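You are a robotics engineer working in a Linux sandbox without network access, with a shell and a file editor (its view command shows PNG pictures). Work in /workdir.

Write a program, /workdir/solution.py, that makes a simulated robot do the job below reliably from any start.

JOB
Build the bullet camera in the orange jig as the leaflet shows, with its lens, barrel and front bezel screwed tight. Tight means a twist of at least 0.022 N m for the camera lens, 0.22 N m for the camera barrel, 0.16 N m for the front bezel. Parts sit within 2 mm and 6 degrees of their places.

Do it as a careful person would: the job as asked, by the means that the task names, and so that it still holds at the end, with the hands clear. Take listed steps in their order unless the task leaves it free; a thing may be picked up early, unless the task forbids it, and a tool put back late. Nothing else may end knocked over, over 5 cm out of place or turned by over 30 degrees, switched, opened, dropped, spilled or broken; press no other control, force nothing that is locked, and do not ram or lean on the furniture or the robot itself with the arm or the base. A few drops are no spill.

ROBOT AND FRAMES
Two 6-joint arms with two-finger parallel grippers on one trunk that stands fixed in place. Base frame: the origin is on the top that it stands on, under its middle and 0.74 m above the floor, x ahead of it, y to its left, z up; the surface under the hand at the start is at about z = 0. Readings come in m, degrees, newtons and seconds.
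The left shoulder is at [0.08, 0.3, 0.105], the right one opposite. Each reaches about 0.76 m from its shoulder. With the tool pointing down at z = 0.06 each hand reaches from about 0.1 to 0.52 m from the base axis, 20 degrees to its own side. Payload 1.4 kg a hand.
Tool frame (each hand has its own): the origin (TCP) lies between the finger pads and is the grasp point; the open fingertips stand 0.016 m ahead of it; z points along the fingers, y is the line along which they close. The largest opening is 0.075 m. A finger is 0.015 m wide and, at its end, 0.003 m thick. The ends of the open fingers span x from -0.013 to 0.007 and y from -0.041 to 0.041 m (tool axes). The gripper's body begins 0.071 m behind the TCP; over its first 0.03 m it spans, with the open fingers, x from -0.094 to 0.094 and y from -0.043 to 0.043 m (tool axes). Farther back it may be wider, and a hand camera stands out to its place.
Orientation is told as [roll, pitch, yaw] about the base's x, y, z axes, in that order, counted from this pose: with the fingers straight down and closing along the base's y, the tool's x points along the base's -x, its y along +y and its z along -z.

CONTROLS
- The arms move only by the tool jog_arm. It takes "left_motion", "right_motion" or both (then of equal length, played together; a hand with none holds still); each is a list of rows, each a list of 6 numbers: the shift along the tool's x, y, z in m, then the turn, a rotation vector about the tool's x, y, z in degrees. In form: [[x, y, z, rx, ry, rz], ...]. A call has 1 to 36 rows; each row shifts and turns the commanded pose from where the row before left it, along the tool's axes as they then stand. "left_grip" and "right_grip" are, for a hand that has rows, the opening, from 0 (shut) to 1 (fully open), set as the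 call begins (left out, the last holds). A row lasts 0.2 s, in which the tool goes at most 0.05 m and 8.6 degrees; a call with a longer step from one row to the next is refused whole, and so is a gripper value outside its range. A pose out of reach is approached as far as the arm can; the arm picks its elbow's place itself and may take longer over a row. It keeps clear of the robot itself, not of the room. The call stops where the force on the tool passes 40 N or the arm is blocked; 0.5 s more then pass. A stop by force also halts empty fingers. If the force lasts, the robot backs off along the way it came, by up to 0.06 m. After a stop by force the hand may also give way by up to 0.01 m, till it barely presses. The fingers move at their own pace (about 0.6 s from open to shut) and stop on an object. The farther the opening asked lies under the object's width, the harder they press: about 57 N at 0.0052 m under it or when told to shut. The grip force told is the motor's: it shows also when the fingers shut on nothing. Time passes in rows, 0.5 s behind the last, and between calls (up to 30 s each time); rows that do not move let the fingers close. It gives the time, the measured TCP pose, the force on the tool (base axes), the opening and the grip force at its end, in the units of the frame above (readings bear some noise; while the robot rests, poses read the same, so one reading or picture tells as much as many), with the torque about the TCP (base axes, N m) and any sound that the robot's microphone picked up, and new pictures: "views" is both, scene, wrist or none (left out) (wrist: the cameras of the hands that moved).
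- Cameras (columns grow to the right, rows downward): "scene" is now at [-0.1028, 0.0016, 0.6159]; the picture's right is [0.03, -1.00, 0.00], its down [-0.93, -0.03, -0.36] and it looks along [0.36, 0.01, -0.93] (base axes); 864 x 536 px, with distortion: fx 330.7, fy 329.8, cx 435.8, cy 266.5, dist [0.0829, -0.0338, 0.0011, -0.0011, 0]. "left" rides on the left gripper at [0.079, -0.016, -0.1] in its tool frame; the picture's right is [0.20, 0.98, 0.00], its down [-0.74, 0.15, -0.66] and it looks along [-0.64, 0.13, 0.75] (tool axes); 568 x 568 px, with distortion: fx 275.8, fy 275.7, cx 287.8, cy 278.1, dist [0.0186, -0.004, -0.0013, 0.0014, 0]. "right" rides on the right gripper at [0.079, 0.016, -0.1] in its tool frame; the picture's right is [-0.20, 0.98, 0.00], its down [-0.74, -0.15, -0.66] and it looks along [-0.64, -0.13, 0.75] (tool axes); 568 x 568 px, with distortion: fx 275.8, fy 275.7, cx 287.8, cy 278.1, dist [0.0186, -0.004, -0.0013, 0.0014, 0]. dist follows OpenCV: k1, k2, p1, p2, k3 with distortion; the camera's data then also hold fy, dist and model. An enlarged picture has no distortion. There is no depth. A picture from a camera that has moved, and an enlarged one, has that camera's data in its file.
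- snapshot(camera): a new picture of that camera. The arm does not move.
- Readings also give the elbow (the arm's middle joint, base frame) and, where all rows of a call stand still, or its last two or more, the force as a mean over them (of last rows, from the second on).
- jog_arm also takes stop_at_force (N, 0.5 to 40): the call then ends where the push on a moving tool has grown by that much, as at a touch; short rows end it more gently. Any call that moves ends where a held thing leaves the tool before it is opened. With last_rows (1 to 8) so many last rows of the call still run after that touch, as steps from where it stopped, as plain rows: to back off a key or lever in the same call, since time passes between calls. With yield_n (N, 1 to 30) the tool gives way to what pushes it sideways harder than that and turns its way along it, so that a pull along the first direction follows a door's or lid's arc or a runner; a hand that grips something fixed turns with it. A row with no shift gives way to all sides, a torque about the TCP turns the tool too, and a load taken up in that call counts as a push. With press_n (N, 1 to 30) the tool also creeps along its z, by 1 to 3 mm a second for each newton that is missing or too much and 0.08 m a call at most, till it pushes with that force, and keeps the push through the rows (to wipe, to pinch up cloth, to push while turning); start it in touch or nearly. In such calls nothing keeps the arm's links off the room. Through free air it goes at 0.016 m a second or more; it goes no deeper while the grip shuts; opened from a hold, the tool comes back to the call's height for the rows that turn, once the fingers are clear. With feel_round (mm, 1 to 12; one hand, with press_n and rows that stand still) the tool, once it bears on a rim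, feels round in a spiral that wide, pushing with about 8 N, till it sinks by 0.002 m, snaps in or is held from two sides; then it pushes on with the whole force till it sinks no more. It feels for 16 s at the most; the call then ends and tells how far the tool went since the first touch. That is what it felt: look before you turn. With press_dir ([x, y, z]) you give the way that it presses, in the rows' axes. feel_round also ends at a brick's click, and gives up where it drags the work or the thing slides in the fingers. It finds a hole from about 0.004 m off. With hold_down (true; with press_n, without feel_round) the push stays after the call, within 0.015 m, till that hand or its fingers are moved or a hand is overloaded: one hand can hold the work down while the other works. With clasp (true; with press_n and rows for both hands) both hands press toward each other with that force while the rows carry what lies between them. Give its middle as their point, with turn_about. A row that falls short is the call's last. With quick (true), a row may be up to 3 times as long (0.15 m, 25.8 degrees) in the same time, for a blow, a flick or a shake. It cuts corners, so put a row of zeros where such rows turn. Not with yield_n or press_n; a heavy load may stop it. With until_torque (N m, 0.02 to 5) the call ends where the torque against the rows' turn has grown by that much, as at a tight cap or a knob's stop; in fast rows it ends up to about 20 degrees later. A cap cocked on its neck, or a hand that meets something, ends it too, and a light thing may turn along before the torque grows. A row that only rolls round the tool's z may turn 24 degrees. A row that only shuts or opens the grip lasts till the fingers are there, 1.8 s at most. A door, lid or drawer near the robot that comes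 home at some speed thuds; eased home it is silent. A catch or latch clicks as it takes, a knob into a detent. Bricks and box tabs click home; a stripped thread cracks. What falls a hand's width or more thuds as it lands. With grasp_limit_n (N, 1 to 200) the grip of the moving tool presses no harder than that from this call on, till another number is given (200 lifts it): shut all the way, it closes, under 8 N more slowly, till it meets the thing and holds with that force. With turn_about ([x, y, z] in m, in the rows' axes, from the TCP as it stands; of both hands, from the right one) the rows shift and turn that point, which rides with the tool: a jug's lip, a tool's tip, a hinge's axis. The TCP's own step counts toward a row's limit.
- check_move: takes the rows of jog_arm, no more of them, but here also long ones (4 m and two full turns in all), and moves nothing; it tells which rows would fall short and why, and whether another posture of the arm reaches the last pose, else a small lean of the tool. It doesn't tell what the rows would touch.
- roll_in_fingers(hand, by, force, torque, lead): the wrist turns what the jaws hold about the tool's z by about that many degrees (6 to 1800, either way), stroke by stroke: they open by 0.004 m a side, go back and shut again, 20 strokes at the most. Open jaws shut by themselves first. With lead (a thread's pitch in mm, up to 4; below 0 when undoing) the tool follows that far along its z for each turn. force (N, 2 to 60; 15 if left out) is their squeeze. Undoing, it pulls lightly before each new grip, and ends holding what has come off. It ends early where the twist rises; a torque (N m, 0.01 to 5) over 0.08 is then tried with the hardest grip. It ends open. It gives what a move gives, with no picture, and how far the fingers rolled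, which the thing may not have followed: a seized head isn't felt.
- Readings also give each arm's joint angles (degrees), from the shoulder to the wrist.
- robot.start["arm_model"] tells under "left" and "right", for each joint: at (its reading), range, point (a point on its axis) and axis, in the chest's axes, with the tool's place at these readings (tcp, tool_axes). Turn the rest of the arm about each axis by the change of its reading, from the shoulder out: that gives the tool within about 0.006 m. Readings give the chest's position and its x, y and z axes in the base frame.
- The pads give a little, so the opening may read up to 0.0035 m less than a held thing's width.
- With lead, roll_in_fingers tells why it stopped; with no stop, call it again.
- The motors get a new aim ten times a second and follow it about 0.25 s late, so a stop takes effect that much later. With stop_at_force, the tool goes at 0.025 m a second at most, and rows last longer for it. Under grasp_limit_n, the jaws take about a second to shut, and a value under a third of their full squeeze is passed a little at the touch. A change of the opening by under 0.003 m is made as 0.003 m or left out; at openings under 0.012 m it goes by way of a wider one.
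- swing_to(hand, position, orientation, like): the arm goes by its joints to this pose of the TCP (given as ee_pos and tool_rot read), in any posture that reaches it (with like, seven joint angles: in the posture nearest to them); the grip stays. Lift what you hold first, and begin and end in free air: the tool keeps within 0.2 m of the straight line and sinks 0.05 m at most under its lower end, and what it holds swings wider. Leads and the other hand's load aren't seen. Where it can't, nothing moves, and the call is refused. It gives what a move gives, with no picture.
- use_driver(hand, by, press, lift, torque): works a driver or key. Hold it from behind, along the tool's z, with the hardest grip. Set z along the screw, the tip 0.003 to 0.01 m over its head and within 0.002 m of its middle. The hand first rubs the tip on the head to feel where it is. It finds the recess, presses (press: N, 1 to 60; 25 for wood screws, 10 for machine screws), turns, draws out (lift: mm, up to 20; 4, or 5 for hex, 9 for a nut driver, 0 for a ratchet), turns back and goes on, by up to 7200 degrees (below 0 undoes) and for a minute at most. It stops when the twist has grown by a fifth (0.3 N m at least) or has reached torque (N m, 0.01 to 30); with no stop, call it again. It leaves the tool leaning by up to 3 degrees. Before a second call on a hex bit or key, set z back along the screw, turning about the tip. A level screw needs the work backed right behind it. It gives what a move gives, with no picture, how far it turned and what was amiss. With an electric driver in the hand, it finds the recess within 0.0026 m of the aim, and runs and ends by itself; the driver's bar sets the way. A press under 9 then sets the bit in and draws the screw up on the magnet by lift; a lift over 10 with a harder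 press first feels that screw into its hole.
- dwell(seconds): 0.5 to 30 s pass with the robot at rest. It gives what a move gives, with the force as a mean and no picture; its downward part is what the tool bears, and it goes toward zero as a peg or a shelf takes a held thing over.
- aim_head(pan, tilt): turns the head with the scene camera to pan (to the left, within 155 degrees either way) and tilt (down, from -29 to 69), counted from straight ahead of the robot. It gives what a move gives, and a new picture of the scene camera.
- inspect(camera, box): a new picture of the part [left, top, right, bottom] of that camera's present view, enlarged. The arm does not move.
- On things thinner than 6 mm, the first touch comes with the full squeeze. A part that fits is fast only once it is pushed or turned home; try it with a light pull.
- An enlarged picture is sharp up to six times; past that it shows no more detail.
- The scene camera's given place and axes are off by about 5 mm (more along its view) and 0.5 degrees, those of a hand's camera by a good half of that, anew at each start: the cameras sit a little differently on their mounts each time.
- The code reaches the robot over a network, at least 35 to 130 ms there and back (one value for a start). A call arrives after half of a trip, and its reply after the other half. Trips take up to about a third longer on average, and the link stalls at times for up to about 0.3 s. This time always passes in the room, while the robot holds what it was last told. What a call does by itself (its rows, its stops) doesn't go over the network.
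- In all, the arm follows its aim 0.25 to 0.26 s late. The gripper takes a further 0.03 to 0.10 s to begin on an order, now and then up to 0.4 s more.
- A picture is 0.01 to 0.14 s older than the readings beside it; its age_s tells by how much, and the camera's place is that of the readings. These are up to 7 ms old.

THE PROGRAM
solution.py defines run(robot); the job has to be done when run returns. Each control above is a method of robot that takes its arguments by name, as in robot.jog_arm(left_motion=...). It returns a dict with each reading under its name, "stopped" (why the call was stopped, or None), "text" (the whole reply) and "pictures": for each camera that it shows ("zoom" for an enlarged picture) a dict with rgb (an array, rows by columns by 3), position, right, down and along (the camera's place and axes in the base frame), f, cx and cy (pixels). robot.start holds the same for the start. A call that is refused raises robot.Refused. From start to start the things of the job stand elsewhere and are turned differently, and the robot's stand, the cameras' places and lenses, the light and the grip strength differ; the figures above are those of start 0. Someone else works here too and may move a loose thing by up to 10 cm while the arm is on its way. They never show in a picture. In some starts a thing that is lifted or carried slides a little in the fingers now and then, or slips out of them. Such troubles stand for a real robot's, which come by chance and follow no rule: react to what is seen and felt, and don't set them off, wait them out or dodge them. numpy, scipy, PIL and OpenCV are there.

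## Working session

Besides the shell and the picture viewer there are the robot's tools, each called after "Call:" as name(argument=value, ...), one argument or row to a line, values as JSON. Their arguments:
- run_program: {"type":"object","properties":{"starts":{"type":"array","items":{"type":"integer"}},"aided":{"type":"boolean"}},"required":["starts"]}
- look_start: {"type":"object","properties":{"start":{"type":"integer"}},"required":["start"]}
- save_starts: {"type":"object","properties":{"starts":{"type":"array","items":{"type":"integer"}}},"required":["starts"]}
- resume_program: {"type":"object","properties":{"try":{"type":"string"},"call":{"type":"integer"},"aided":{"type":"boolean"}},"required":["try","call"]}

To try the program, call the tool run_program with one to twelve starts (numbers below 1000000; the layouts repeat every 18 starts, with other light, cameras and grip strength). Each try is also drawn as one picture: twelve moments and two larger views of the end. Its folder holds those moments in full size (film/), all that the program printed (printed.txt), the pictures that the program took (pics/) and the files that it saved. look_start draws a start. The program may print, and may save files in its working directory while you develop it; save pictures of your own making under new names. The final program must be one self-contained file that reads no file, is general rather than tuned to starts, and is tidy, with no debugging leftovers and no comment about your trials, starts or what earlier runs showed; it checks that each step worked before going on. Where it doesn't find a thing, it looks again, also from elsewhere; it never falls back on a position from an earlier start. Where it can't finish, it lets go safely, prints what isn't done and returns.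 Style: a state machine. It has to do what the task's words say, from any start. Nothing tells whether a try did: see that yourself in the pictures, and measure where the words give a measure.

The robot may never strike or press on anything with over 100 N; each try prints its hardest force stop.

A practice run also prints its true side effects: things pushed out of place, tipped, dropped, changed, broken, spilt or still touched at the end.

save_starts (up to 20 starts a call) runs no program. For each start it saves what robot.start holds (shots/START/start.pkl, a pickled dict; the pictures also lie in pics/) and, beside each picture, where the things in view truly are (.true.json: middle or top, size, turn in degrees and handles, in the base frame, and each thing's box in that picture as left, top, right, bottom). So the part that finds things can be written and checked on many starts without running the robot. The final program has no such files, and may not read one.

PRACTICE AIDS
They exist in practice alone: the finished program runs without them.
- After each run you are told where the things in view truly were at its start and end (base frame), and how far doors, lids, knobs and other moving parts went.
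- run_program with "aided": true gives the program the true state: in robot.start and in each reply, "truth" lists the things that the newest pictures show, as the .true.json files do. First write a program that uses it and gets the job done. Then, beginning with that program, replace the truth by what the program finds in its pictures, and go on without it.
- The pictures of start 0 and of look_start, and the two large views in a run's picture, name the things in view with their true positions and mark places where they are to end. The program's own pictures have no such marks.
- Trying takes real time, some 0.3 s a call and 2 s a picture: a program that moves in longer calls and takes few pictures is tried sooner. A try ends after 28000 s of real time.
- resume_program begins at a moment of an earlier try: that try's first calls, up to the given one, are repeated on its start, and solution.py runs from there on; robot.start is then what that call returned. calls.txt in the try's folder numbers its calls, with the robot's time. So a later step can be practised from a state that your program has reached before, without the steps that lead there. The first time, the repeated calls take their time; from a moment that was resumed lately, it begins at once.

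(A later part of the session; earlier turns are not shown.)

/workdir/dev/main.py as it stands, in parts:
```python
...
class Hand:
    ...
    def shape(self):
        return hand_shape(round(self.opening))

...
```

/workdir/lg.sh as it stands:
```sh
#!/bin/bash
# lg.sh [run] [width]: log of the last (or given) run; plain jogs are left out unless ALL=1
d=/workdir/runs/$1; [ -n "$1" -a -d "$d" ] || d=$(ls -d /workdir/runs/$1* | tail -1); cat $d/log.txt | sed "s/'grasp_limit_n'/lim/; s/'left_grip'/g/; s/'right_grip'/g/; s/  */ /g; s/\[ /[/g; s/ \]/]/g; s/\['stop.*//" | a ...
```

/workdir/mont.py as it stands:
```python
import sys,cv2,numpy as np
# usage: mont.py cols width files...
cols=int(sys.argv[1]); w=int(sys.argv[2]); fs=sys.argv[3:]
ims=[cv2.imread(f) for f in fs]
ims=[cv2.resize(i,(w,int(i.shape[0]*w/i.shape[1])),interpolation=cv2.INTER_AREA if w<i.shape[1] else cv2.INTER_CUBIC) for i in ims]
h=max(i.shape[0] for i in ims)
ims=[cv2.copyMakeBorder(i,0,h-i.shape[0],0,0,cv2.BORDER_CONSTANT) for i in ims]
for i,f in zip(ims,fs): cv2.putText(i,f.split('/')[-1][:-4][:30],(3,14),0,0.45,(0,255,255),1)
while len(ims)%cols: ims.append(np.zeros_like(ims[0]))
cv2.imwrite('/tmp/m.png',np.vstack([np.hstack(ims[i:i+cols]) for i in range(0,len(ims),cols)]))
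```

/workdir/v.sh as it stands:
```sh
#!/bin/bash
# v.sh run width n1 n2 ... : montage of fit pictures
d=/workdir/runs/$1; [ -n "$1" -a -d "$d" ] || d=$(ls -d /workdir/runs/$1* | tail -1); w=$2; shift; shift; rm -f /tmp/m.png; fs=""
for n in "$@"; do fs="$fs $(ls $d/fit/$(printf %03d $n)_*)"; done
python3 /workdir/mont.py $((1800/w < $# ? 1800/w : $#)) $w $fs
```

```bash
cd /workdir; cat src/i_plan.py; cat src/b2_kinds.py
```

```text
# ---------------------------------------------------------------- planning

AZIMUTHS = np.arange(0, 360, 15) * DEG
PITCHES = np.r_[0, np.outer([7, 14, 22, 28, 34, 41, 48, 56, 61, 75, 90, 105, 130], [1, -1]).ravel()] * DEG
OFFSETS = np.array([[x, 0, z] for x, depths in ((0, (0, -1.5, -3, -4.5)), (-3, (0, -1.5)), (3.5, (0, -1.5)))
                    for z in depths])
PLAY = 4  # between a part and each open finger


@cache
def grasps(kind):
    """The tool poses, in a part's axes, that hold it: by azimuth, pitch and offset."""
    _, height, past = kind.grip
    return (turn(Z, AZIMUTHS)[:, None, None] @ shift([0, kind.wall, height]) @ turn(Y, np.pi + PITCHES)[:, None]
            @ shift(OFFSETS + (past - FINGERTIP) * Z))


@cache
def weakness(kind):
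    """What speaks against each pitch and offset because little of the pads bears on the part."""
    x, z = (axis.ravel() for axis in np.meshgrid(np.arange(-17, 7, 0.5), np.arange(0, FINGERTIP, 0.25)))
    inside = np.clip(np.min([FINGERTIP - z, 7 - x, 0.75 * (x + 17.6) - 0.66 * z], axis=0) / 3, 0, 1)
    pad = np.c_[x, np.full(x.size, kind.grip[0] - 0.7), z]
    contact = (kind.shape.distance(apply(grasps(kind)[0], pad)) < 0) @ inside
    share = np.minimum(contact / contact[0, 0], 1)
    return np.where(share > 0.3, 3 * (1 - share) + norm(OFFSETS) / 3, np.inf)


@dataclass
class Move:
    """How a part gets from where it is to a goal."""
    cost: float
    hand: Hand
    grasp: np.ndarray
    goal: np.ndarray
    aside: bool = False  # whether the goal is a resting place


class Planner:
    """Chooses grasps, viewpoints and ways that keep the arms clear of everything known."""
    PARKED = np.array([80, 18, 72, 78, 0, 0]) * DEG
    ARM_MARGIN = 10  # The robot keeps its arms apart by their readings, which are off by about this much.

    def __init__(self, scene):
        self.scene = scene
        self.random = np.random.default_rng(0)

    def other(self, hand):
        return next(other for other in self.scene.hands if other is not hand)

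    def parked(self, hand):
        return self.PARKED * [hand.outward, 1, 1, 1, 1, 1]

    def obstacles(self, hand, *without):
        return self.scene.solids(hand, hand.load, *without, margin=self.ARM_MARGIN) + [TABLE]

    def clearance(self, hand, joints, solids=None):
        """The room around a hand, its load and its forearm at each set of joint angles."""
        solids = solids or self.obstacles(hand)
        poses = hand.arm.true_pose(joints)
        bodies = [(hand.shape, poses)] + hand.arm.links(joints)[1:]
        if hand.load:
            bodies.append((hand.load.shape, poses @ hand.load.unknown.value))
        return np.min([gap(hand.shape, hand.arm.read_pose(joints), FOOT_BOXES),
                       *(gap(shape, where, solids) for shape, where in bodies)], axis=0)

    @staticmethod
    def raised(hand, pose, height):
        """The pose, with the fingertips and their load at least that high, leaning as far as the arm needs."""
        lowest = apply(pose, hand.shape.skin)[:, 2].min()
        if hand.load:
            lowest = min(lowest, apply(pose @ hand.load.unknown.value, hand.load.shape.skin)[:, 2].min())
        pose = lift(max(0.0, height - lowest)) @ pose
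        angles = np.array(sorted(range(69, -30, -3), key=abs)) * DEG
        leans = turned(pose, unit(np.cross(pose[:3, 3] - hand.arm.foot, Z)), angles)
        return leans[np.minimum(hand.arm.slack(leans), DEG).argmax()]

    def lack(self, hand, path, solids):
        """How much room is lacking at each point of a path; near its ends it needs no more than they have."""
        room = self.clearance(hand, path, solids)
        places = hand.arm.true_pose(path)[:, :3, 3]
        needed = [room[at] - 1 + 0.15 * np.maximum(norm(places - places[at]) - 30, 0) for at in (0, -1)]
        return np.maximum(0, np.minimum(18, np.minimum(*needed)) - room)

    def bend(self, hand, path, lack, solids):
        """Bends a path away from the solids where it lacks most room; gives the new path and its lack."""
        for _ in range(16):
            at, last = lack.argmax(), len(path) - 1
            if not lack[at]:
                break
            along = unit(path[at + 1] - path[at - 1])
            swerves = self.random.normal(0, 6 * DEG, (50, 6)) @ (np.eye(6) - np.outer(along, along))
            swerves = swerves[hand.arm.joint_slack(path[at] + swerves) > 0]
            if len(swerves):
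                room = np.minimum(self.clearance(hand, path[at] + swerves, solids), 24)
                bulge = np.interp(range(last + 1), np.clip([at - 15, at, at + 15], 0, last), [0, 1, 0])
                bent = hand.arm.path_through(path + np.outer(bulge, swerves[(room - 10 * norm(swerves)).argmax()]))
                path, lack = min((path, lack), (bent, self.lack(hand, bent, solids)), key=lambda way: norm(way[1]))
        return path, lack

    def routes(self, hand, goal, solids):
        """Yields paths of joint angles that lead a hand to the goal pose, over and round the solids."""
        low = [0] if norm(hand.error(goal)[:2]) < 50 else [40] if hand.load else []
        drafts, narrow = [], []
        for height in low + [85, 120, 160]:
            vias = [hand.joints_for(self.raised(hand, pose, height)) for pose in (hand.pose, goal)]
            corners = np.array([hand.aimed_joints, *vias, hand.joints_for(goal)])
            if np.isfinite(corners).all():
                path = hand.arm.path_through(corners)
                lack = self.lack(hand, path, solids)
                if lack.any():
                    drafts.append((path, lack))
                else:
                    yield path
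        for draft in sorted(drafts, key=lambda way: norm(way[1])):
            path, lack = self.bend(hand, *draft, solids)
            if lack.max() < 3:
                yield path
            elif lack.max() < 8:
                narrow.append(path)
        yield from narrow

    def viewpoints(self, hand, things, distance, direction=None, avoid=None):
        """Tool poses from which the hand's camera sees the things well, the best first.

        It looks from about that distance, from the given direction, or across the direction to avoid.
        """
        count = 6000
        middle = np.mean([thing.middle for thing in things], 0)
        yaw, pitch, roll = (self.random.uniform(-1, 1, (count, 3)) * [180, 45, 20] * DEG).T
        poses = turn(Z, yaw) @ turn(Y, np.pi + pitch) @ turn(X, roll)
        sight = unit(np.c_[self.random.uniform([-0.5, -0.7], [0.5, 0.1], (count, 2)), np.ones(count)])
        sight = sight * distance * self.random.uniform(0.9, 1.7, (count, 1))
        poses[:, :3, 3] = middle - apply(poses @ hand.camera.mount.value, sight[:, None])[:, 0]
        poses = poses[(hand.arm.slack(poses) > 5 * DEG) & (poses[:, 2, 3] > 75)]
        poses = np.concatenate([[hand.pose], poses])
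        eyes = (poses @ hand.camera.mount.value)[:, :3, 3]
        cost = norm(eyes - middle) / distance + 0.1 * norm(hand.joints_for(poses) - hand.joints)
        if direction is not None:
            cost += 2 * norm(unit(eyes - middle) - unit(direction))
        if avoid is not None:
            cost += 1.5 * (unit(eyes - middle) @ unit(avoid)) ** 2
            cost[0] -= 0.3
        order = np.argsort(cost)[:1200]
        order = order[self.clearance(hand, hand.joints_for(poses[order])) > 28][:40]
        for thing in things:
            solids, pose = self.scene.solids(hand, thing), thing.pose
            for index in order:
                points = apply(pose, thing.shape.outline(apply(inv(pose), eyes[index])[0])[0])
                seen = in_sight(points, eyes[index], solids + [(hand.shape, poses[index])])
                cost[index] += 3 * (1 - seen.mean()) / len(things)
        return poses[order[cost[order].argsort()]]

    @staticmethod
    def _strain(hand, tools, rise):
        """What speaks against each tool pose, from which the hand has to rise so far, for the arm."""
        slack = np.minimum(hand.arm.slack(tools), hand.arm.slack(lift(rise) @ tools)) / DEG
        lean = (np.pi - tilt_of(tools)) / DEG
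        cost = lean / 15 + 3 / np.clip(slack, 2, 12) + 0.3 * hand.arm.joints_for(tools)[..., 5] ** 2
        for trouble in hand.troubles:
            cost += 5 * np.exp(-(((tools - trouble) / [1, 1, 1, 100]) ** 2).sum((-2, -1)))
        return np.where((slack > 1) & (lean < 62), cost, np.inf)

    def _crowding(self, hand, kind, tools, solids):
        """What speaks against each tool pose for lack of room, with the fingers open and shut."""
        joints, other = hand.arm.joints_for(tools), self.other(hand)
        opened, shut = (hand_shape(round(2 * (kind.grip[0] + play))) for play in (PLAY, 0))
        robot = FOOT_BOXES + other.arm.links(self.parked(other))
        room = np.min([gap(opened, tools, solids), gap(shut, tools, solids),
                       gap(opened, hand.arm.read_pose(joints), robot) - 6,
                       *(gap(shape, frames, solids) - 5 for shape, frames in hand.arm.links(joints)[1:])], axis=0)
        return np.where(room > 0.7, 6 / np.clip(room, 0.7, 8) - 0.75, np.inf)

    def can_place(self, hand, tool, rise):
        """Whether a hand has the reach and the room to bring its load down to this tool pose."""
        solids = self.scene.solids(hand.load, *self.scene.hands) + [TABLE]
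        return hand.arm.slack(lift([0, rise]) @ tool).min() > -0.5 * DEG and gap(hand.shape, tool, solids) > -1

    def move(self, part, start, goal, rise, aside=False):
        """The best Move, if any, of a part from start to the goal, which it has to come down to by rise."""
        solids = self.scene.solids(part, *self.scene.hands) + [TABLE]
        holds, count = grasps(part.kind), len(AZIMUTHS)
        twists = np.arange(0, count, 1 if aside else count // (part.kind.symmetry or count))
        ends = (np.arange(count) + twists[:, None]) % count
        uphill = turn(Z, 0 if part.kind.symmetry else np.arctan2(start[2, 1], start[2, 0]))
        best = Move(np.inf, None, None, None)
        for hand in self.scene.hands:
            tools = np.array([start @ uphill @ holds, goal @ holds])
            costs = np.array([self._strain(hand, *end) for end in zip(tools, (25, rise))]) + weakness(part.kind) / 2
            unchecked = np.isfinite(costs)
            while True:
                totals = costs[0] + costs[1][ends]
                twist, *hold = np.unravel_index(np.argsort(totals, None)[:40], totals.shape)
                chosen = np.zeros_like(unchecked)
                chosen[0][tuple(hold)] = chosen[1][ends[twist, hold[0]], hold[1], hold[2]] = True
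                chosen &= unchecked
                if totals.min() >= best.cost or not chosen.any():
                    break
                costs[chosen] += self._crowding(hand, part.kind, tools[chosen], solids)
                unchecked &= ~chosen
            if totals.min() < best.cost:
                best = Move(totals.min(), hand, uphill @ holds[tuple(hold)][0],
                            goal @ turn(Z, AZIMUTHS[twists[twist[0]]]) @ inv(uphill), aside)
        return best if best.hand else None

    def resting_places(self, part):
        """Yields poses on the bare table with room for a part and a hand: standing, or else lying."""
        spots = table_grid(15)
        feet = np.where(spots[:, 1:2] > 0, ARM_FEET["left"], ARM_FEET["right"])
        space = Shape().tube(part.shape.radius + 25, 0, 120, rims=(0, 0))
        room = gap(space, shift(spots), self.scene.solids(part, *self.scene.hands))
        cost = np.where(room > 0, norm(spots - part.middle) + abs(spots[:, 1]) - 8 * room, np.inf)
        handiest = [np.argsort(cost + 3 * abs(norm(spots - feet) - reach))[rank]
                    for reach, rank in ((280, 0), (200, 0), (360, 0), (280, 20), (170, 10))]
        yield from shift(spots[handiest])
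        for swing, spot in product((60, -60, 0, 100, -100, 150, -150) if part.kind.may_lie else (), handiest):
            topple = turn(np.cross(Z, unit(feet[spot] - spots[spot])), np.pi / 2) @ shift(-part.shape.middle)
            yield shift(spots[spot] + part.kind.grip[0] * Z) @ turn(Z, swing * DEG) @ topple

    def putting_down(self, hand, planned):
        """The tool pose that puts a hand's load on the table, in one of the planned poses if it can."""
        for place in chain(planned, self.resting_places(hand.load)):
            tools = place @ turn(Z, AZIMUTHS) @ inv(hand.load.unknown.value)
            cost = self._strain(hand, tools, 10)
            for tool in tools[cost.argsort()[:np.isfinite(cost).sum()]]:
                clear = self.raised(hand, tool, 0)
                if clear[2, 3] < tool[2, 3] + 8 and self.can_place(hand, clear, 10):
                    return clear
        raise NoWay(f"there is no place to put the {hand.load.kind.name} down")


RODS = (-17, 0), (17, 0)


def jig_shape():
    shape = Shape().box((55, 40), 0, 6, rims=(12, 12)).box((30.3, 24.2), 6, 10, rims=(12, 0))
    shape.rectangle((30.3, 24.2), 18, count=12).rectangle((19.3, 14.9), 18, count=4)
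    for a in (-1, 1):
        shape.box((6.4, 24.2), 10, 18, (a * 23.8, 0), (0, 0)).box((30.3, 5.4), 10, 18, (0, a * 18.7), (0, 0))
        for b in (-1, 1):
            shape.circle(3.6, 6, (a * 46.8, b * 31.4), 8)
    return shape.paint("orange", (22.5, 18))


def ribbed_board_shape():
    shape = Shape().box((85, 80), 0, 8, rims=(20, 20))
    for x, y, apart, half in (-44, 42, 15, 26), (44, 42, 12, 15), (44, -42, 12, 15), (-44, -42, 12, 15):
        for side in (-1, 1):
            shape.box((2.5, half), 8, 16, (x + side * apart, y), (0, 3))
    return shape.paint("wood", (75, 8), (25, 8))


def peg_board_shape():
    shape = Shape().box((75, 45), 0, 8, rims=(20, 20)).tube(11.5, 8, 15, 7.3, (50, -24), (16, 16), 0)
    shape.tube(7.3, 8, 9, at=(50, -24), rims=(0, 0), flank=0)
    for at in (-50, -24), (-50, 24), (0, -24), (0, 24):
        shape.tube(2, 8, 12, at=at, rims=(0, 0), flank=1)
    return shape.paint("wood", (38, 8), (15, 8))


def leaflet_shape():
    corners = [(-210, 55, 265), (-210, -96, 0), (210, -96, 0), (210, 55, 265), (-210, 55, 265)]
    return Shape().line(corners, 40).hull(corners + [(-210, 96, 0), (210, 96, 0)])


def cap_shape():
    shape = Shape().box((17.1, 12.5), 0, 13, rims=(4, 0)).sleeve(29, 13, 23).tube(24, 23, 35, rims=(24, 64))
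    for at in RODS:
        shape.tube(4, 35, 39, at=at, rims=(12, 12), flank=2).tube(2, 39, 74, at=at, rims=(0, 0), flank=16)
        shape.tube(0.78, 74, 77.1, at=at, rims=(0, 8), flank=0)
    return shape.paint("pale", (10, 35), (22, 35))


def ring_shape():
    return Shape().sleeve(29, 0, 4, 25.55).paint("blue", (27.2, 4))


def board_shape(thickness=1.6, bore=0, chips=None):
    shape = Shape().tube(23, 0, thickness, bore, rims=(64, 64), flank=0)
    for at in RODS:
        shape.circle(2.5, thickness, at, 20)
    for a, b, row in product((-1, 1), (-1, 1), (-3, 0, 3)) if chips else ():
        shape.rectangle((1.65, 0.9), 2.4, (a * chips[0], b * chips[1] + row), 2)
    return shape


def power_board_shape():
    shape = board_shape(chips=(12.5, 12))
    shape.box((7, 7.7), 1.6, 10.3, (0, -6), (5, 5)).rectangle((7.3, 2.5), 10.7, (0, -6), 4)
    shape.box((7, 4), 1.6, 10.4, (0, 11), (5, 5)).rectangle((5.5, 2.05), 10.7, (0, 11), 5)
    return shape.paint("green", (21.3, 1.6))


def sensor_board_shape():
    shape = board_shape(chips=(11, 13.5)).sleeve(9.5, 1.2, 13.6, 6.35)
    for y in (-16.5, 16.5):
        shape.rectangle((3.5, 3), 2.7, (0, y), 4)
    return shape.paint("red", (21.3, 1.6))


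def diode_ring_shape():
    shape = board_shape(6, 9.73)
    for angle in np.array([30, 54, 78, 102, 126, 150]) * DEG:
        for side in (-18, 18):
            at = side * np.cos(angle), side * np.sin(angle)
            shape.tube(2.6, 6, 9.5, at=at, rims=(8, 0), flank=1).circle(1.6, 10.2, at, 6)
    return shape.paint("dark", (12, 6))


def lens_shape():
    shape = Shape().tube(5.1, 0, 0.8, rims=(24, 0), flank=0).tube(6, 0.8, 6.1, rims=(0, 0), flank=1)
    shape.tube(7.2, 6.1, 15.2, rims=(32, 0), flank=5).tube(8.5, 15.2, 29.4, rims=(16, 32), flank=10)
    shape.tube(7.63, 29.4, 30.5, rims=(0, 32), flank=0).circle(6.07, 30.5, count=24)
    return shape.paint("dark", (8.53, 27), (8.53, 19), (7.23, 10))


def hood_shape():
    shape = Shape().tube(12.37, 0, 16.4, 9.13).tube(11.5, 16, 17.3, 10, rims=(0, 0), flank=0)
    return shape.paint("dark", (10.8, 17.3), (12.4, 12), (12.4, 5))


def spacer_shape(height, colour):
    return Shape().sleeve(5, 0, height, 2.55).paint(colour, (3.8, height), (5, 0.7 * height), (5, 0.3 * height))


def barrel_shape():
    shape = Shape().tube(29, 0, 57.6, 24.6, rims=(0, 0), flank=12).tube(26.1, 57, 65, 24.8, rims=(0, 48), flank=2)
    for z in 0.6, 45.8, 48.8, 57.6:
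        shape.circle(29, z)
    return shape.paint("pale", (29, 30), (29, 53))


def bezel_shape():
    shape = Shape(roughness=0.45).tube(29.8, 0.2, 13.7, rims=(64, 64)).circle(22.2, 14, count=64)
    return shape.paint("dark", (26, 14), (30, 7))


FINGERTIP = 15.5


def finger_shape(opening):
    """The outlines of both fingers as the hand's own camera sees them."""
    shape = Shape()
    for side in (-1, 1):
        for corners, count in (([(5, 0, 14.9), (-4.6, 0, 14.9)], 4), ([(6.6, 0.3, 14.9), (6.6, 2, 14.9)], 2),
                               ([(-4.6, 0, 14.9), (-17.6, 0, 0), (-41, 1.65, -25)], 10),
                               ([(6.6, 3.05, 14), (6.6, 7.65, -12.2), (6.6, 15.1, -30)], 12)):
            shape.line((np.array(corners) + Y * opening / 2) * [1, side, 1], count)
    shape.skin = shape.edges[:, 0]
    return shape


@cache
def hand_shape(opening):
    """The solids of a gripper with its camera and motor."""
    shape = Shape()
    sections = [(FINGERTIP, -6, 3), (-12, -29, 7.7), (-36, -52, 17), (-50, -95, 21), (-71, -95, 24)]
    for side in (-1, 1):
        rings = np.array([[(x, side * (opening / 2 + y), z) for x in (7, (7 + back) / 2, back) for y in (0, thick)]
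                          for z, back, thick in sections])
        for low, high in zip(rings, rings[1:]):
            shape.hull(np.linspace(low, high, 6).reshape(-1, 3))
    camera = Shape().box((12.5, 32), -12.5, 12.5).skin
    shape.hull(apply(shift([88, 0, -112]) @ turn(Y, -41 * DEG), camera)).box((51, 46), -92, -71, (-44, 0), (0, 0))
    return shape.tube(32, -200, -92, at=(-44, 0), rims=(0, 0), flank=0)


@dataclass(eq=False)
class Kind:
    """A sort of thing, and for a part how it is held."""
    name: str
    shape: Shape
    symmetry: int = 0       # in how many turns about its axis it looks the same; 0: in any
    grip: tuple = ()        # radius and height where it is held, and how far the fingertips go past there
    squeeze: float = 20     # newtons
    may_lie: bool = False
    wall: float = 0         # the radius of its wall, if it is held by that


JIG = Kind("jig", jig_shape(), 2)
RIBBED_BOARD = Kind("ribbed board", ribbed_board_shape(), 1)
PEG_BOARD = Kind("peg board", peg_board_shape(), 1)
LEAFLET = Kind("leaflet", leaflet_shape(), 1)
CAP = Kind("tail cap", cap_shape(), 2, (29, 18, 6), 30)
RING = Kind("sealing ring", ring_shape(), 0, (2, 2, 2.2), 15, wall=27)
POWER = Kind("power board", power_board_shape(), 1, (23, 0.8, 4.5))
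BRASS = Kind("brass spacer", spacer_shape(12.35, "brass"), 0, (5, 7.5, 4.5), may_lie=True)
SENSOR = Kind("sensor board", sensor_board_shape(), 2, (9.5, 9, 4.5))
LENS = Kind("camera lens", lens_shape(), 0, (8.5, 24, 5.5), may_lie=True)
NYLON = Kind("nylon spacer", spacer_shape(14, "pale"), 0, (5, 8.5, 5), may_lie=True)
DIODES = Kind("diode ring", diode_ring_shape(), 2, (23, 3, 6))
HOOD = Kind("lens hood", hood_shape(), 0, (12.5, 12, 5), 2, may_lie=True)
BARREL = Kind("camera barrel", barrel_shape(), 0, (29, 30, 9), may_lie=True)
BEZEL = Kind("front bezel", bezel_shape(), 0, (30, 8.5, 5.5))
```

```bash
cd /workdir; ./lg.sh 060_start110 170 | grep -n "lens" | head -8; ./lg.sh 060_start110 170 | sed -n '/== approach 6 camera lens/,$p' | head -48; ./lg.sh 060_start110 170 | tail -60 | grep "see\| id " | head
```

```text
25:[21] id lens hood [220. -327. 9.] 0.95 [216.1 -325.2 4.7] t1.1 y0.0 #23
26:[21] see s lens hood ok s0.96 v1.00 m0.5 [-2.7 -0.4 -5.5] [218.3 -327.5 0.2] t1.0 y0.0 #24
27:[22] id camera lens [126. -186. 15.] 0.82 [126. -187. -1.8] t0.5 y0.0 #25
28:[22] see s camera lens ok s0.87 v1.00 m0.2 [0.6 0.6 2.] [125.4 -186.5 -0.1] t0.5 y0.0 #26
140:[170] see s lens hood ok s0.95 v1.00 m0.6 [-2.5 -0.4 -5.1] [217.7 -327.3 0.3] t1.0 y0.0 #74
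141:[171] see s camera lens ok s0.85 v1.00 m0.3 [0.4 0.4 1.3] [125.1 -186.5 -0.2] t0.3 y0.0 #75
346:[388] == approach 6 camera lens r 1128s 
347:[388] plan camera lens 1.8 1.7s ('right', '', 'lean 7', '[57. -28. 146. 56. 0. 24.]', '[57. 30. 69. 73. -5. -17.]')
[388] == approach 6 camera lens r 1128s 
[388] plan camera lens 1.8 1.7s ('right', '', 'lean 7', '[57. -28. 146. 56. 0. 24.]', '[57. 30. 69. 73. -5. -17.]')
[393] jog r 2 {lim: 200, g: 0.33} F [-0.3, 0.5, -0.7] [0.01, -0.02, 0.02] w25.3 0.1 t 574.7 
[394] see r camera lens NO s0.11 v0.65 m8.1 [-11.9 12.4 1.7] [124.9 -186.3 -0.2] t0.3 y0.0 #175
[396] id camera lens [131. -254. 15.] 0.30 [130.9 -231.6 21.] t104.6 y17.3 #176
[397] id camera lens [80. -215. 15.] 0.23 [87.4 -224.6 4.4] t26.9 y-134.9 #177
[398] id camera lens [123. -235. 15.] 0.29 [139.4 -241.8 10.2] t31.4 y-91.8 #178
[398] SAY Setback: the camera lens is not seen where it was.
[398] == recover 6 camera lens r 1151s 
[399] jog r 2 {lim: 200, g: 0.34} F [-0.3, 0.1, 0.0] [-0.02, 0.01, -0.02] w25.3 0.1 t 577.6 
[400] == choose 6 camera lens r 1154s 
[400] == search 6 camera lens r 1154s 
[409] see s ribbed board ok s0.89 v0.92 m1.0 [-0. 0.1 0.2] [263.6 220. -0.] t0.0 y-105.1 #179
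[410] see s peg board ok s0.87 v1.00 m1.4 [0.4 -0.1 1.3] [280.6 -162.3 0.] t0.0 y-89.7 #180
[411] see s camera barrel ok s0.75 v1.00 m0.2 [-0.1 -0. -0.4] [383.8 -236.7 0.2] t0.5 y0.0 #181
[412] see s diode ring ok s0.86 v0.99 m0.3 [0.3 0.1 -1.3] [293.4 166.7 15.3] t0.3 y74.9 #182
[413] see s front bezel ok s0.82 v1.00 m0.2 [-0. 0.2 -2.] [388. -3.5 0.3] t0.6 y-0.0 #183
[414] see s lens hood ok s0.96 v1.00 m0.4 [-2.1 -0.5 -4.7] [217.4 -327.1 0.5] t0.9 y0.0 #184
[415] see s nylon spacer ok s0.72 v1.00 m0.6 [0.9 2.3 -11.9] [484.6 54.7 0.4] t3.4 y0.0 #185
[416] see s nylon spacer ok s0.80 v0.68 m0.5 [4.1 -2.1 12.8] [459.9 -267.9 -0.4] t0.9 y0.0 #186
[417] id camera lens [205. -314. 27.] 0.46 [204.2 -309.2 19.2] t5.8 y-0.1 #187
[418] id camera lens [139. -251. 15.] 0.63 [139.2 -234.1 8.1] t91.0 y16.2 #188
[418] see s camera lens ok s0.73 v1.00 m0.6 [2.6 1.2 6.6] [139.2 -234.1 8.] t90.0 y16.0 #189
[418] == choose 6 camera lens r 1193s 
[418] == approach 6 camera lens r 1193s 
[418] plan camera lens inf 1.8s None
[418] plan camera lens inf 3.1s None
[421] see r camera lens ok s0.73 v1.00 m0.7 [-0.1 0.5 0.7] [139.7 -234.4 7.4] t89.2 y15.9 #190
[421] SAY Setback: there is no way to take the camera lens.
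[421] == recover 6 camera lens r 1205s 
[422] jog r 2 {lim: 200, g: 0.34} F [1.1, -1.1, 0.4] [-0.01, 0.0, -0.01] w25.3 0.2 t 599.9 
[423] == choose 6 camera lens r 1209s 
[423] == approach 6 camera lens r 1209s 
[423] plan camera lens inf 0.8s None
[423] plan camera lens inf 3.3s None
[426] see r camera lens ok s0.72 v0.71 m0.7 [-0. 0.1 -0.1] [139.6 -234.6 8.4] t89.8 y16.2 #191
[426] SAY Setback: there is no way to take the camera lens.
[426] == recover 6 camera lens r 1220s 
[427] jog r 2 {lim: 200, g: 0.34} F [2.7, -0.4, 0.1] [-0.02, 0.03, 0.01] w25.3 0.0 t 609.1 
[428] == choose 6 camera lens r 1223s 
[428] == approach 6 camera lens r 1223s 
[428] plan camera lens inf 1.7s None
[428] plan camera lens inf 2.0s None
[431] see r camera lens ok s0.75 v1.00 m0.3 [-0. -0.6 -0.1] [139.2 -234.2 8.2] t89.8 y16.3 #192
[431] SAY Setback: there is no way to take the camera lens.
[431] == recover 6 camera lens r 1233s 
[432] jog r 2 {lim: 200, g: 0.34} F [-0.4, 0.3, 0.4] [-0.03, -0.01, -0.02] w25.3 0.0 t 617.3 
[433] == choose 6 camera lens r 1236s 
[654] id camera lens [139. -251. 15.] 0.66 [139.7 -234.5 6.5] t90.4 y16.0 #328
[655] id camera lens [243. -202. 27.] 0.18 [252. -203.4 18.2] t30.6 y-92.7 #329
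[656] id camera lens [207. -314. 30.] 0.52 [199.1 -308.5 24.8] t3.0 y0.0 #330
[657] id camera lens [140. -253. 16.] 0.67 [139.1 -233.9 8.] t90.5 y16.1 #331
[658] id camera lens [271. 155. 38.] 0.41 [286. 165.9 29.] t31.6 y-48.5 #332
[659] id camera lens [298. 167. 30.] 0.34 [296.1 164.5 16.1] t32.0 y-88.0 #333
[660] id camera lens [245. -205. 27.] 0.19 [247.1 -212.7 18.1] t31.6 y-136.6 #334
[661] id camera lens [309. 432. 16.] 0.27 [309.9 440.1 -0.4] t5.4 y-0.1 #335
[662] id camera lens [51. 384. 16.] 0.45 [72.7 380.8 20.2] t92.4 y-105.0 #336
[663] id camera lens [241. 440. 16.] 0.21 [242.9 433.2 -1.2] t8.3 y0.2 #337
```

```bash
cd /workdir; sed -n 88,290p src/j_job.py
```

```text
STEPS = (Step(CAP, (JIG,), 8, 0, 0),
         Step(RING, (CAP,), 39, 36.2, 23.2),
         Step(POWER, (CAP,), 77, 40, 39),
         Step(BRASS, (CAP, POWER), 77, 47, 40.6, x=-17),
         Step(BRASS, (CAP, POWER), 77, 47, 40.6, x=17),
         Step(SENSOR, (CAP, POWER), 77, 53, 53),
         Step(LENS, (SENSOR,), 66.6, 63.2, 60.2, thread=Thread(1, 12, 0.08)),
         Step(NYLON, (SENSOR,), 77, 63.5, 54.5, x=-17),
         Step(NYLON, (SENSOR,), 77, 63.5, 54.5, x=17),
         Step(DIODES, (SENSOR, LENS), 91, 68.3, 68.3),
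         Step(HOOD, (LENS, DIODES), 91, 74, 74),
         Step(BARREL, (DIODES, CAP), 92, 31.2, 26.7, thread=Thread(1.5, 5, 0.45)),
         Step(BEZEL, (BARREL,), 92, 89.4, 84.9, thread=Thread(1.5, 5, 0.33)))
POCKET_FLOOR = 10
BUILDING_SPACE = Shape().box((18, 13), 10, 22).tube(31, 21.5, 110)


class Job:
    """The state machine. Each state is a method that gives the next state, or None at the end."""
    SETBACKS_A_STEP = 18

    def __init__(self, robot):
        self.scene = Scene(robot)
        self.pilot = Pilot(self.scene)
        self.fitted = []
        self.setbacks = 0
        self.part = self.move = None
        self.hand = self.scene.hands[0]
        self.making_room = False
        self.turned = 0

    def run(self):
        state = self.begin
        while state:
            try:
                state = state()
            except (Setback, ValueError, cv2.error) as setback:
                print(f"Setback: {setback}.")
                self.hand.troubles.append(self.hand.pose)
                state = self.recover
            if state in (self.recover, self.set_aside):
                self.setbacks += 1
                if self.setbacks > self.SETBACKS_A_STEP:
                    state = self.finish

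    # ------------------------------------------------------------ what the states share

    @property
    def step(self):
        return STEPS[len(self.fitted)]

    @property
    def guides(self):
        return [self.scene.the(kind) for kind in self.step.guides]

    @property
    def loose(self):
        return [thing for thing in self.scene.things if thing.kind.grip and not thing.fitted]

    def goal(self, height):
        """The pose of the step's part with its foot at this height of the camera."""
        if self.step.kind is CAP:
            return self.scene.the(JIG).pose @ lift(POCKET_FLOOR + height)
        base = self.scene.the(CAP).pose
        base = base @ turn(Z, 0 if base[0, 1] > 0 else np.pi)
        centre = apply(inv(base), self.guides[0].middle)[0]
        return base @ shift([centre[0] + self.step.x, centre[1], height])

    def nearest_turn(self, goal):
        """Of the turns of the goal that are alike for the part, the one nearest to its present one."""
        twist, symmetry = yaw_of(inv(goal) @ self.part.pose), self.part.kind.symmetry
        if symmetry:
            twist = np.round(twist * symmetry / (2 * np.pi)) * 2 * np.pi / symmetry
        return goal @ turn(Z, twist)

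    def holding(self, goal):
        """The tool pose that puts the held part at the goal."""
        return self.nearest_turn(goal) @ inv(self.part.unknown.value)

    def sits_at(self, lowest, highest):
        """Whether the part sits straight in its place, with its foot between these heights."""
        miss = inv(self.nearest_turn(self.goal(0))) @ self.part.pose
        return (lowest - 3 < miss[2, 3] < highest + 1.6 and norm(miss[:2, 3]) < 3
                and tilt_of(miss) < 5 * DEG and abs(yaw_of(miss)) < 6 * DEG)

    def sits(self):
        return self.sits_at(self.step.seat, self.step.release if self.step.thread else self.step.seat)

    def is_over_its_place(self):
        return self.part.kind is self.step.kind and norm((self.part.middle - self.goal(0)[:3, 3])[:2]) < 8

    def allow_for_play(self):
        """Allows for the tail cap having shifted in its pocket, and the other fitted parts on it."""
        for part in self.fitted:
            part.unknown.loosen(spread(0.7, 0.05, 0.1, 1) if part.kind is CAP else spread(0.1, 0.05, 0.1, 0.5))

    def look_at_work(self, least=0.35):
        """Measures the part and its guides with both hands' cameras; tells whether the part was seen."""
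        scene, things = self.scene, [*self.guides, self.part]
        own = scene.look(self.hand.camera, *things, least=least)[-1]
        watcher = self.pilot.other(self.hand).camera
        near = watcher.faces(self.part.middle)
        other = scene.look(watcher if near else scene.head.camera, *things, least=least, wary=not near)[-1]
        # A poor sighting does not count against a plain view of its absence.
        return max(own or 0, other or 0) > (0.55 if 0 in (own, other) else 0)

    def open_fingers(self):
        self.hand.grip(2 * (self.part.kind.grip[0] + PLAY))

    def above(self, tool, height):
        """The tool pose so much higher; for an empty hand in the plane of its pads, so that they pass the part."""
        up = Z if self.hand.load else Z - tool[2, 1] * tool[:3, 1]
        return shift(up * height / up[2]) @ tool

    def lower(self, tool):
        """Lowers the hand in short steps to the tool pose; gives how far above it the hand was held up."""
        hand = self.hand
        heights = np.linspace(hand.error(tool)[2], 0, 2 + int(abs(hand.error(tool)[2]) / 3.5))
        for height in heights[1:]:
            before = hand.error(tool)[2]
            stopped = hand.glide(self.above(tool, height), pace=1.8, rest=1)
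            above = hand.error(tool)[2]
            if stopped or above > max(height + 3, before - 1.5):
                break
        return hand.error(tool)[2]

    def goes_on(self, aside):
        """Lowers the held part, shifted aside by a pose; tells whether it got to where it is let go."""
        part, step = self.part, self.step
        if part.kind.squeeze < 10:
            # So light a grip slips before the hand is held up, so only a look tells.
            self.lower(aside @ self.holding(self.goal(step.entry - 8)))
            part.loosen(spread(0.3, 2, 4, 0))
            if self.look_at_work() and not self.sits_at(step.seat, step.entry - 6):
                return False
        press = 1 if step.thread or step.release == step.seat else 0
        return self.lower(aside @ self.holding(self.goal(step.release - press))) < (3 if step.thread else 3.7 + press)

    def plan(self):
        """The move that takes the part to its place, or else to where it is out of the way and handier."""
        part, step, pilot = self.part, self.step, self.pilot

        def to_its_place(start):
            return pilot.move(part, start, self.goal(step.release), step.entry + 5 - step.release)

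        def aside_to(spot):
            return pilot.move(part, part.pose, spot, 10, aside=True)

        direct = None if self.making_room else to_its_place(part.pose)
        if direct or not aside_to(part.pose):
            return direct
        spots = (spot for spot in pilot.resting_places(part)
                 if tilt_of(spot) < DEG or part.kind is not step.kind or to_its_place(spot))
        return next(filter(None, map(aside_to, spots)), None)

    # ------------------------------------------------------------ getting ready

    def begin(self):
        for hand in self.scene.hands:
            hand.follow(np.array([hand.joints, self.pilot.parked(hand)]))
        self.scene.head.aim(0, 58)
        self.scene.survey()
        return self.choose

    def calibrate(self):
        """Shows a hand's camera the fixtures from several sides, which reveals the arm's errors."""
        scene, hand = self.scene, self.hand
        jig = scene.the(JIG)
        boards = [scene.the(kind) for kind in (RIBBED_BOARD, PEG_BOARD) if scene.the(kind).found]
        board = min(boards or [jig], key=lambda thing: norm(thing.middle - hand.arm.foot))
        fingers = sightings = 0
        hand.grip(50)
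        for thing, distance, swing in ((jig, 270, 0), (board, 250, -50), (board, 230, 50),
                                       (jig, 210, 70), (jig, 210, -70)):
            direction = apply(turn(Z, swing * DEG), unit(hand.arm.foot - thing.middle))[0] + 2 * Z
            if self.pilot.go_and_see(hand, [thing], distance, direction=direction):
                fingers += fingers < 2 and scene.look_at_fingers(hand)
                doubt = scene.belief.doubt(hand.camera.guess().inverse() @ thing.guess())
                sightings += bool(scene.look(hand.camera, thing, margin=8 + 2 * np.sqrt(np.trace(doubt[:3, :3])))[0])
        self.pilot.park(hand)
        if sightings < 3 or not fingers:
            raise Setback(f"the {hand.side} arm could not be calibrated")
        hand.calibrated = True
        return self.choose

    def choose(self):
        """Decides what is to be done next."""
        scene = self.scene
        if len(self.fitted) == len(STEPS):
            return self.finish
        self.part = scene.the(JIG)
        if not self.part.found:
            return self.search
        for self.hand in scene.hands:
            if not self.hand.calibrated:
                return self.calibrate
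        site = [(BUILDING_SPACE, self.part.pose)]
        self.part = min((part for part in self.loose if part.kind is self.step.kind),
                        key=lambda part: (not part.found, norm(part.middle - self.goal(0)[:3, 3])))
        if not self.part.found:
            return self.search
        if self.part.kind is RING and self.is_over_its_place() and not self.sits():
            return self.centre_ring
```

```bash
cd /workdir; d=runs/060_start110; ls $d $d/film; sed -n '386,400p' $d/calls.txt | cut -c1-250; ls $d/pics | tail -n +1 | grep -c png; cat dev/off.py; cat pic.py; ./v.sh 060_start110 450 75 175 190 191
```

```text
runs/060_start110:
calls.txt
ck
film
film.png
fit
fits.pkl
log.txt
pics
printed.txt
solution.py

runs/060_start110/film:
00_0s.png
01_33s.png
02_75s.png
03_101s.png
04_142s.png
05_207s.png
06_293s.png
07_407s.png
08_570s.png
09_669s.png
10_783s.png
11_897s.png
386 561.3 s jog_arm
387 561.3 s inspect
388 562.3 s inspect
389 564.7 s check_move
390 570.5 s jog_arm
391 570.5 s check_move
392 573.5 s jog_arm
393 574.7 s jog_arm
394 574.7 s inspect
395 575.0 s inspect
396 575.3 s inspect
397 575.7 s inspect
398 576.2 s inspect
399 577.6 s jog_arm
400 581.0 s jog_arm
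337
from util import *
def ck(path):
    job,extra,n=pickle.load(open(glob.glob('/workdir/runs/'+path+'.pkl')[0],'rb'))
    K={k.name:k for k in Scene.KINDS}
    for t in job.scene.things: t.kind=K[t.kind.name];t.shape=t.kind.shape;t.fitted=t in job.fitted;t.__dict__.setdefault('likeness',float(t.__dict__.get('found',0)));t.__dict__.setdefault('last_seen',np.zeros(3))
    return job
import sys,glob,subprocess,shutil,os
# pic.py RUN cols width call...
run=sys.argv[1]
calls=[int(l.split()[0]) for l in open(f'runs/{run}/calls.txt') if 'inspect' in l]
pics=sorted(glob.glob(f'runs/{run}/pics/*_zoom.png'),key=lambda p:int(os.path.basename(p).split('_')[0]))
print(len(calls),len(pics))
m=dict(zip(calls[-len(pics):],pics))
os.makedirs('/tmp/pp',exist_ok=True)
fs=[]
for c in sys.argv[4:]:
    shutil.copy(m[int(c)],f'/tmp/pp/{c}.png'); fs.append(f'/tmp/pp/{c}.png'); print(c,m[int(c)].split('/')[-1],end='; ')
subprocess.run(['python3','mont.py',sys.argv[2],sys.argv[3]]+fs)
```

View /workdir/runs/060_start110/film.png

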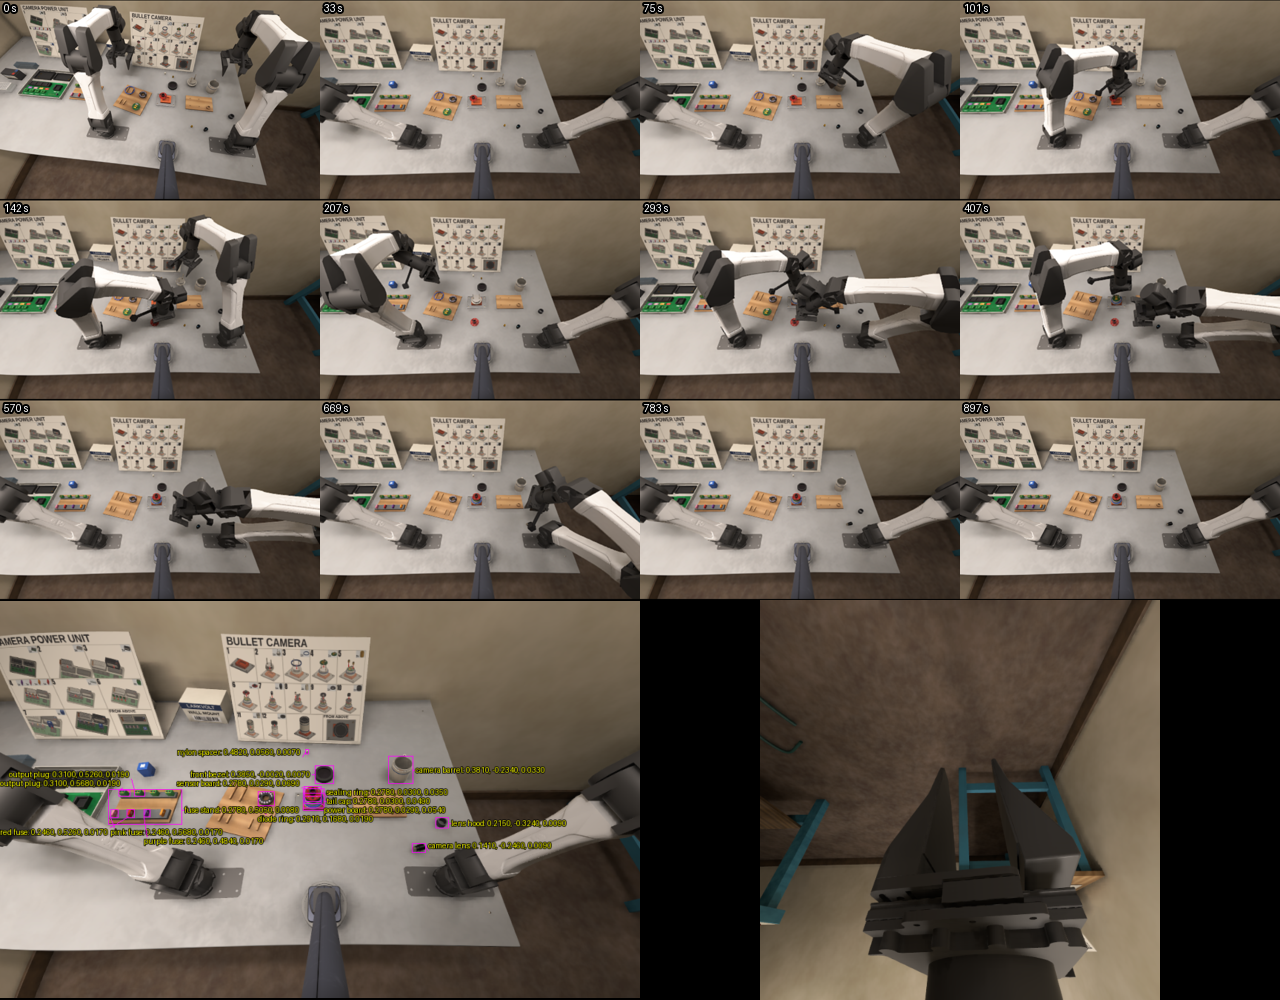

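```bash
cd /workdir; d=runs/060_start110; python3 - <<'E'
import cv2,numpy as np
ims=[cv2.imread(f'/workdir/runs/060_start110/film/{n}.png') for n in('05_207s','06_293s','07_407s','08_570s','09_669s','10_783s')]
print(ims[0].shape)
h,w=ims[0].shape[:2]
c=[cv2.resize(i[int(.35*h):int(.8*h),int(.45*w):int(.9*w)],(600,375),interpolation=cv2.INTER_CUBIC) for i in ims]
cv2.imwrite('/tmp/m2.png',np.vstack([np.hstack(c[:3]),np.hstack(c[3:])]))
E
ALL=1 ./lg.sh 060_start110 170 | awk -F'[][]' '$2>170 && $2<395' | grep "jog r\|route r" | head -40; ls $d/ck | sort -n | tr '\n' ' '
```

```text
(400, 640, 3)
[200] jog r 31 F [0.7, -1.1, 1.8] [0.01, 0.01, 0.0] w65.8 0.0 t 284.8 
[215] jog r 34 F [0.7, -3.0, 1.8] [0.01, -0.01, 0.02] w65.8 0.1 t 309.2 
[237] jog r 23 F [2.0, -0.1, 0.9] [-0.01, 0.01, 0.02] w65.8 0.2 t 342.0 
[258] jog r 23 F [-1.6, 3.3, -2.7] [-0.02, 0.0, 0.02] w65.8 0.0 t 372.4 
[281] jog r 31 F [0.7, -1.1, 2.2] [0.0, -0.03, 0.0] w65.8 0.1 t 406.6 
[300] route right 3.2s 29.0 18.0 30.0
[302] jog r 31 F [-0.6, 0.0, 0.5] [0.02, -0.01, -0.02] w65.8 0.1 t 440.4 
[324] route right 5.1s 30.0 20.0 30.0
[326] jog r 28 F [-1.7, 1.7, 1.3] [0.0, -0.02, 0.0] w65.8 0.1 t 471.8 
[346] route right 5.8s 26.0 23.0 30.0
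[348] jog r 28 F [0.0, 2.7, -2.5] [-0.05, -0.01, -0.06] w65.8 0.0 t 506.5 
[368] route right 2.4s 30.0 19.0 30.0
[370] jog r 30 F [2.0, 0.5, 0.6] [-0.02, 0.01, 0.05] w65.8 0.1 t 543.2 
[392] jog r 12 F [0.0, 0.2, 1.3] [-0.04, -0.02, 0.03] w65.8 0.0 t 573.5 
[393] jog r 2 {lim: 200, g: 0.33} F [-0.3, 0.5, -0.7] [0.01, -0.02, 0.02] w25.3 0.1 t 574.7 
26.pkl 46.pkl 66.pkl 71.pkl 92.pkl 97.pkl 110.pkl 118.pkl 128.pkl 131.pkl 138.pkl 148.pkl 151.pkl 154.pkl 176.pkl 181.pkl 194.pkl 200.pkl 210.pkl 213.pkl 220.pkl 231.pkl 237.pkl 253.pkl 256.pkl 263.pkl 275.pkl 281.pkl 297.pkl 300.pkl 307.pkl 320.pkl 326.pkl 343.pkl 346.pkl 353.pkl 364.pkl 370.pkl 385.pkl 388.pkl 398.pkl 400.pkl 418.pkl 421.pkl 423.pkl 426.pkl 428.pkl 431.pkl 433.pkl 436.pkl 438.pkl 479.pkl 482.pkl 484.pkl 487.pkl 489.pkl 496.pkl 498.pkl 501.pkl 503.pkl 506.pkl 508.pkl 573.pkl 581.pkl 583.pkl 616.pkl 619.pkl 621.pkl 624.pkl 626.pkl 629.pkl 631.pkl 634.pkl 636.pkl 677.pkl 680.pkl 682.pkl 685.pkl 687.pkl 694.pkl 696.pkl 
```

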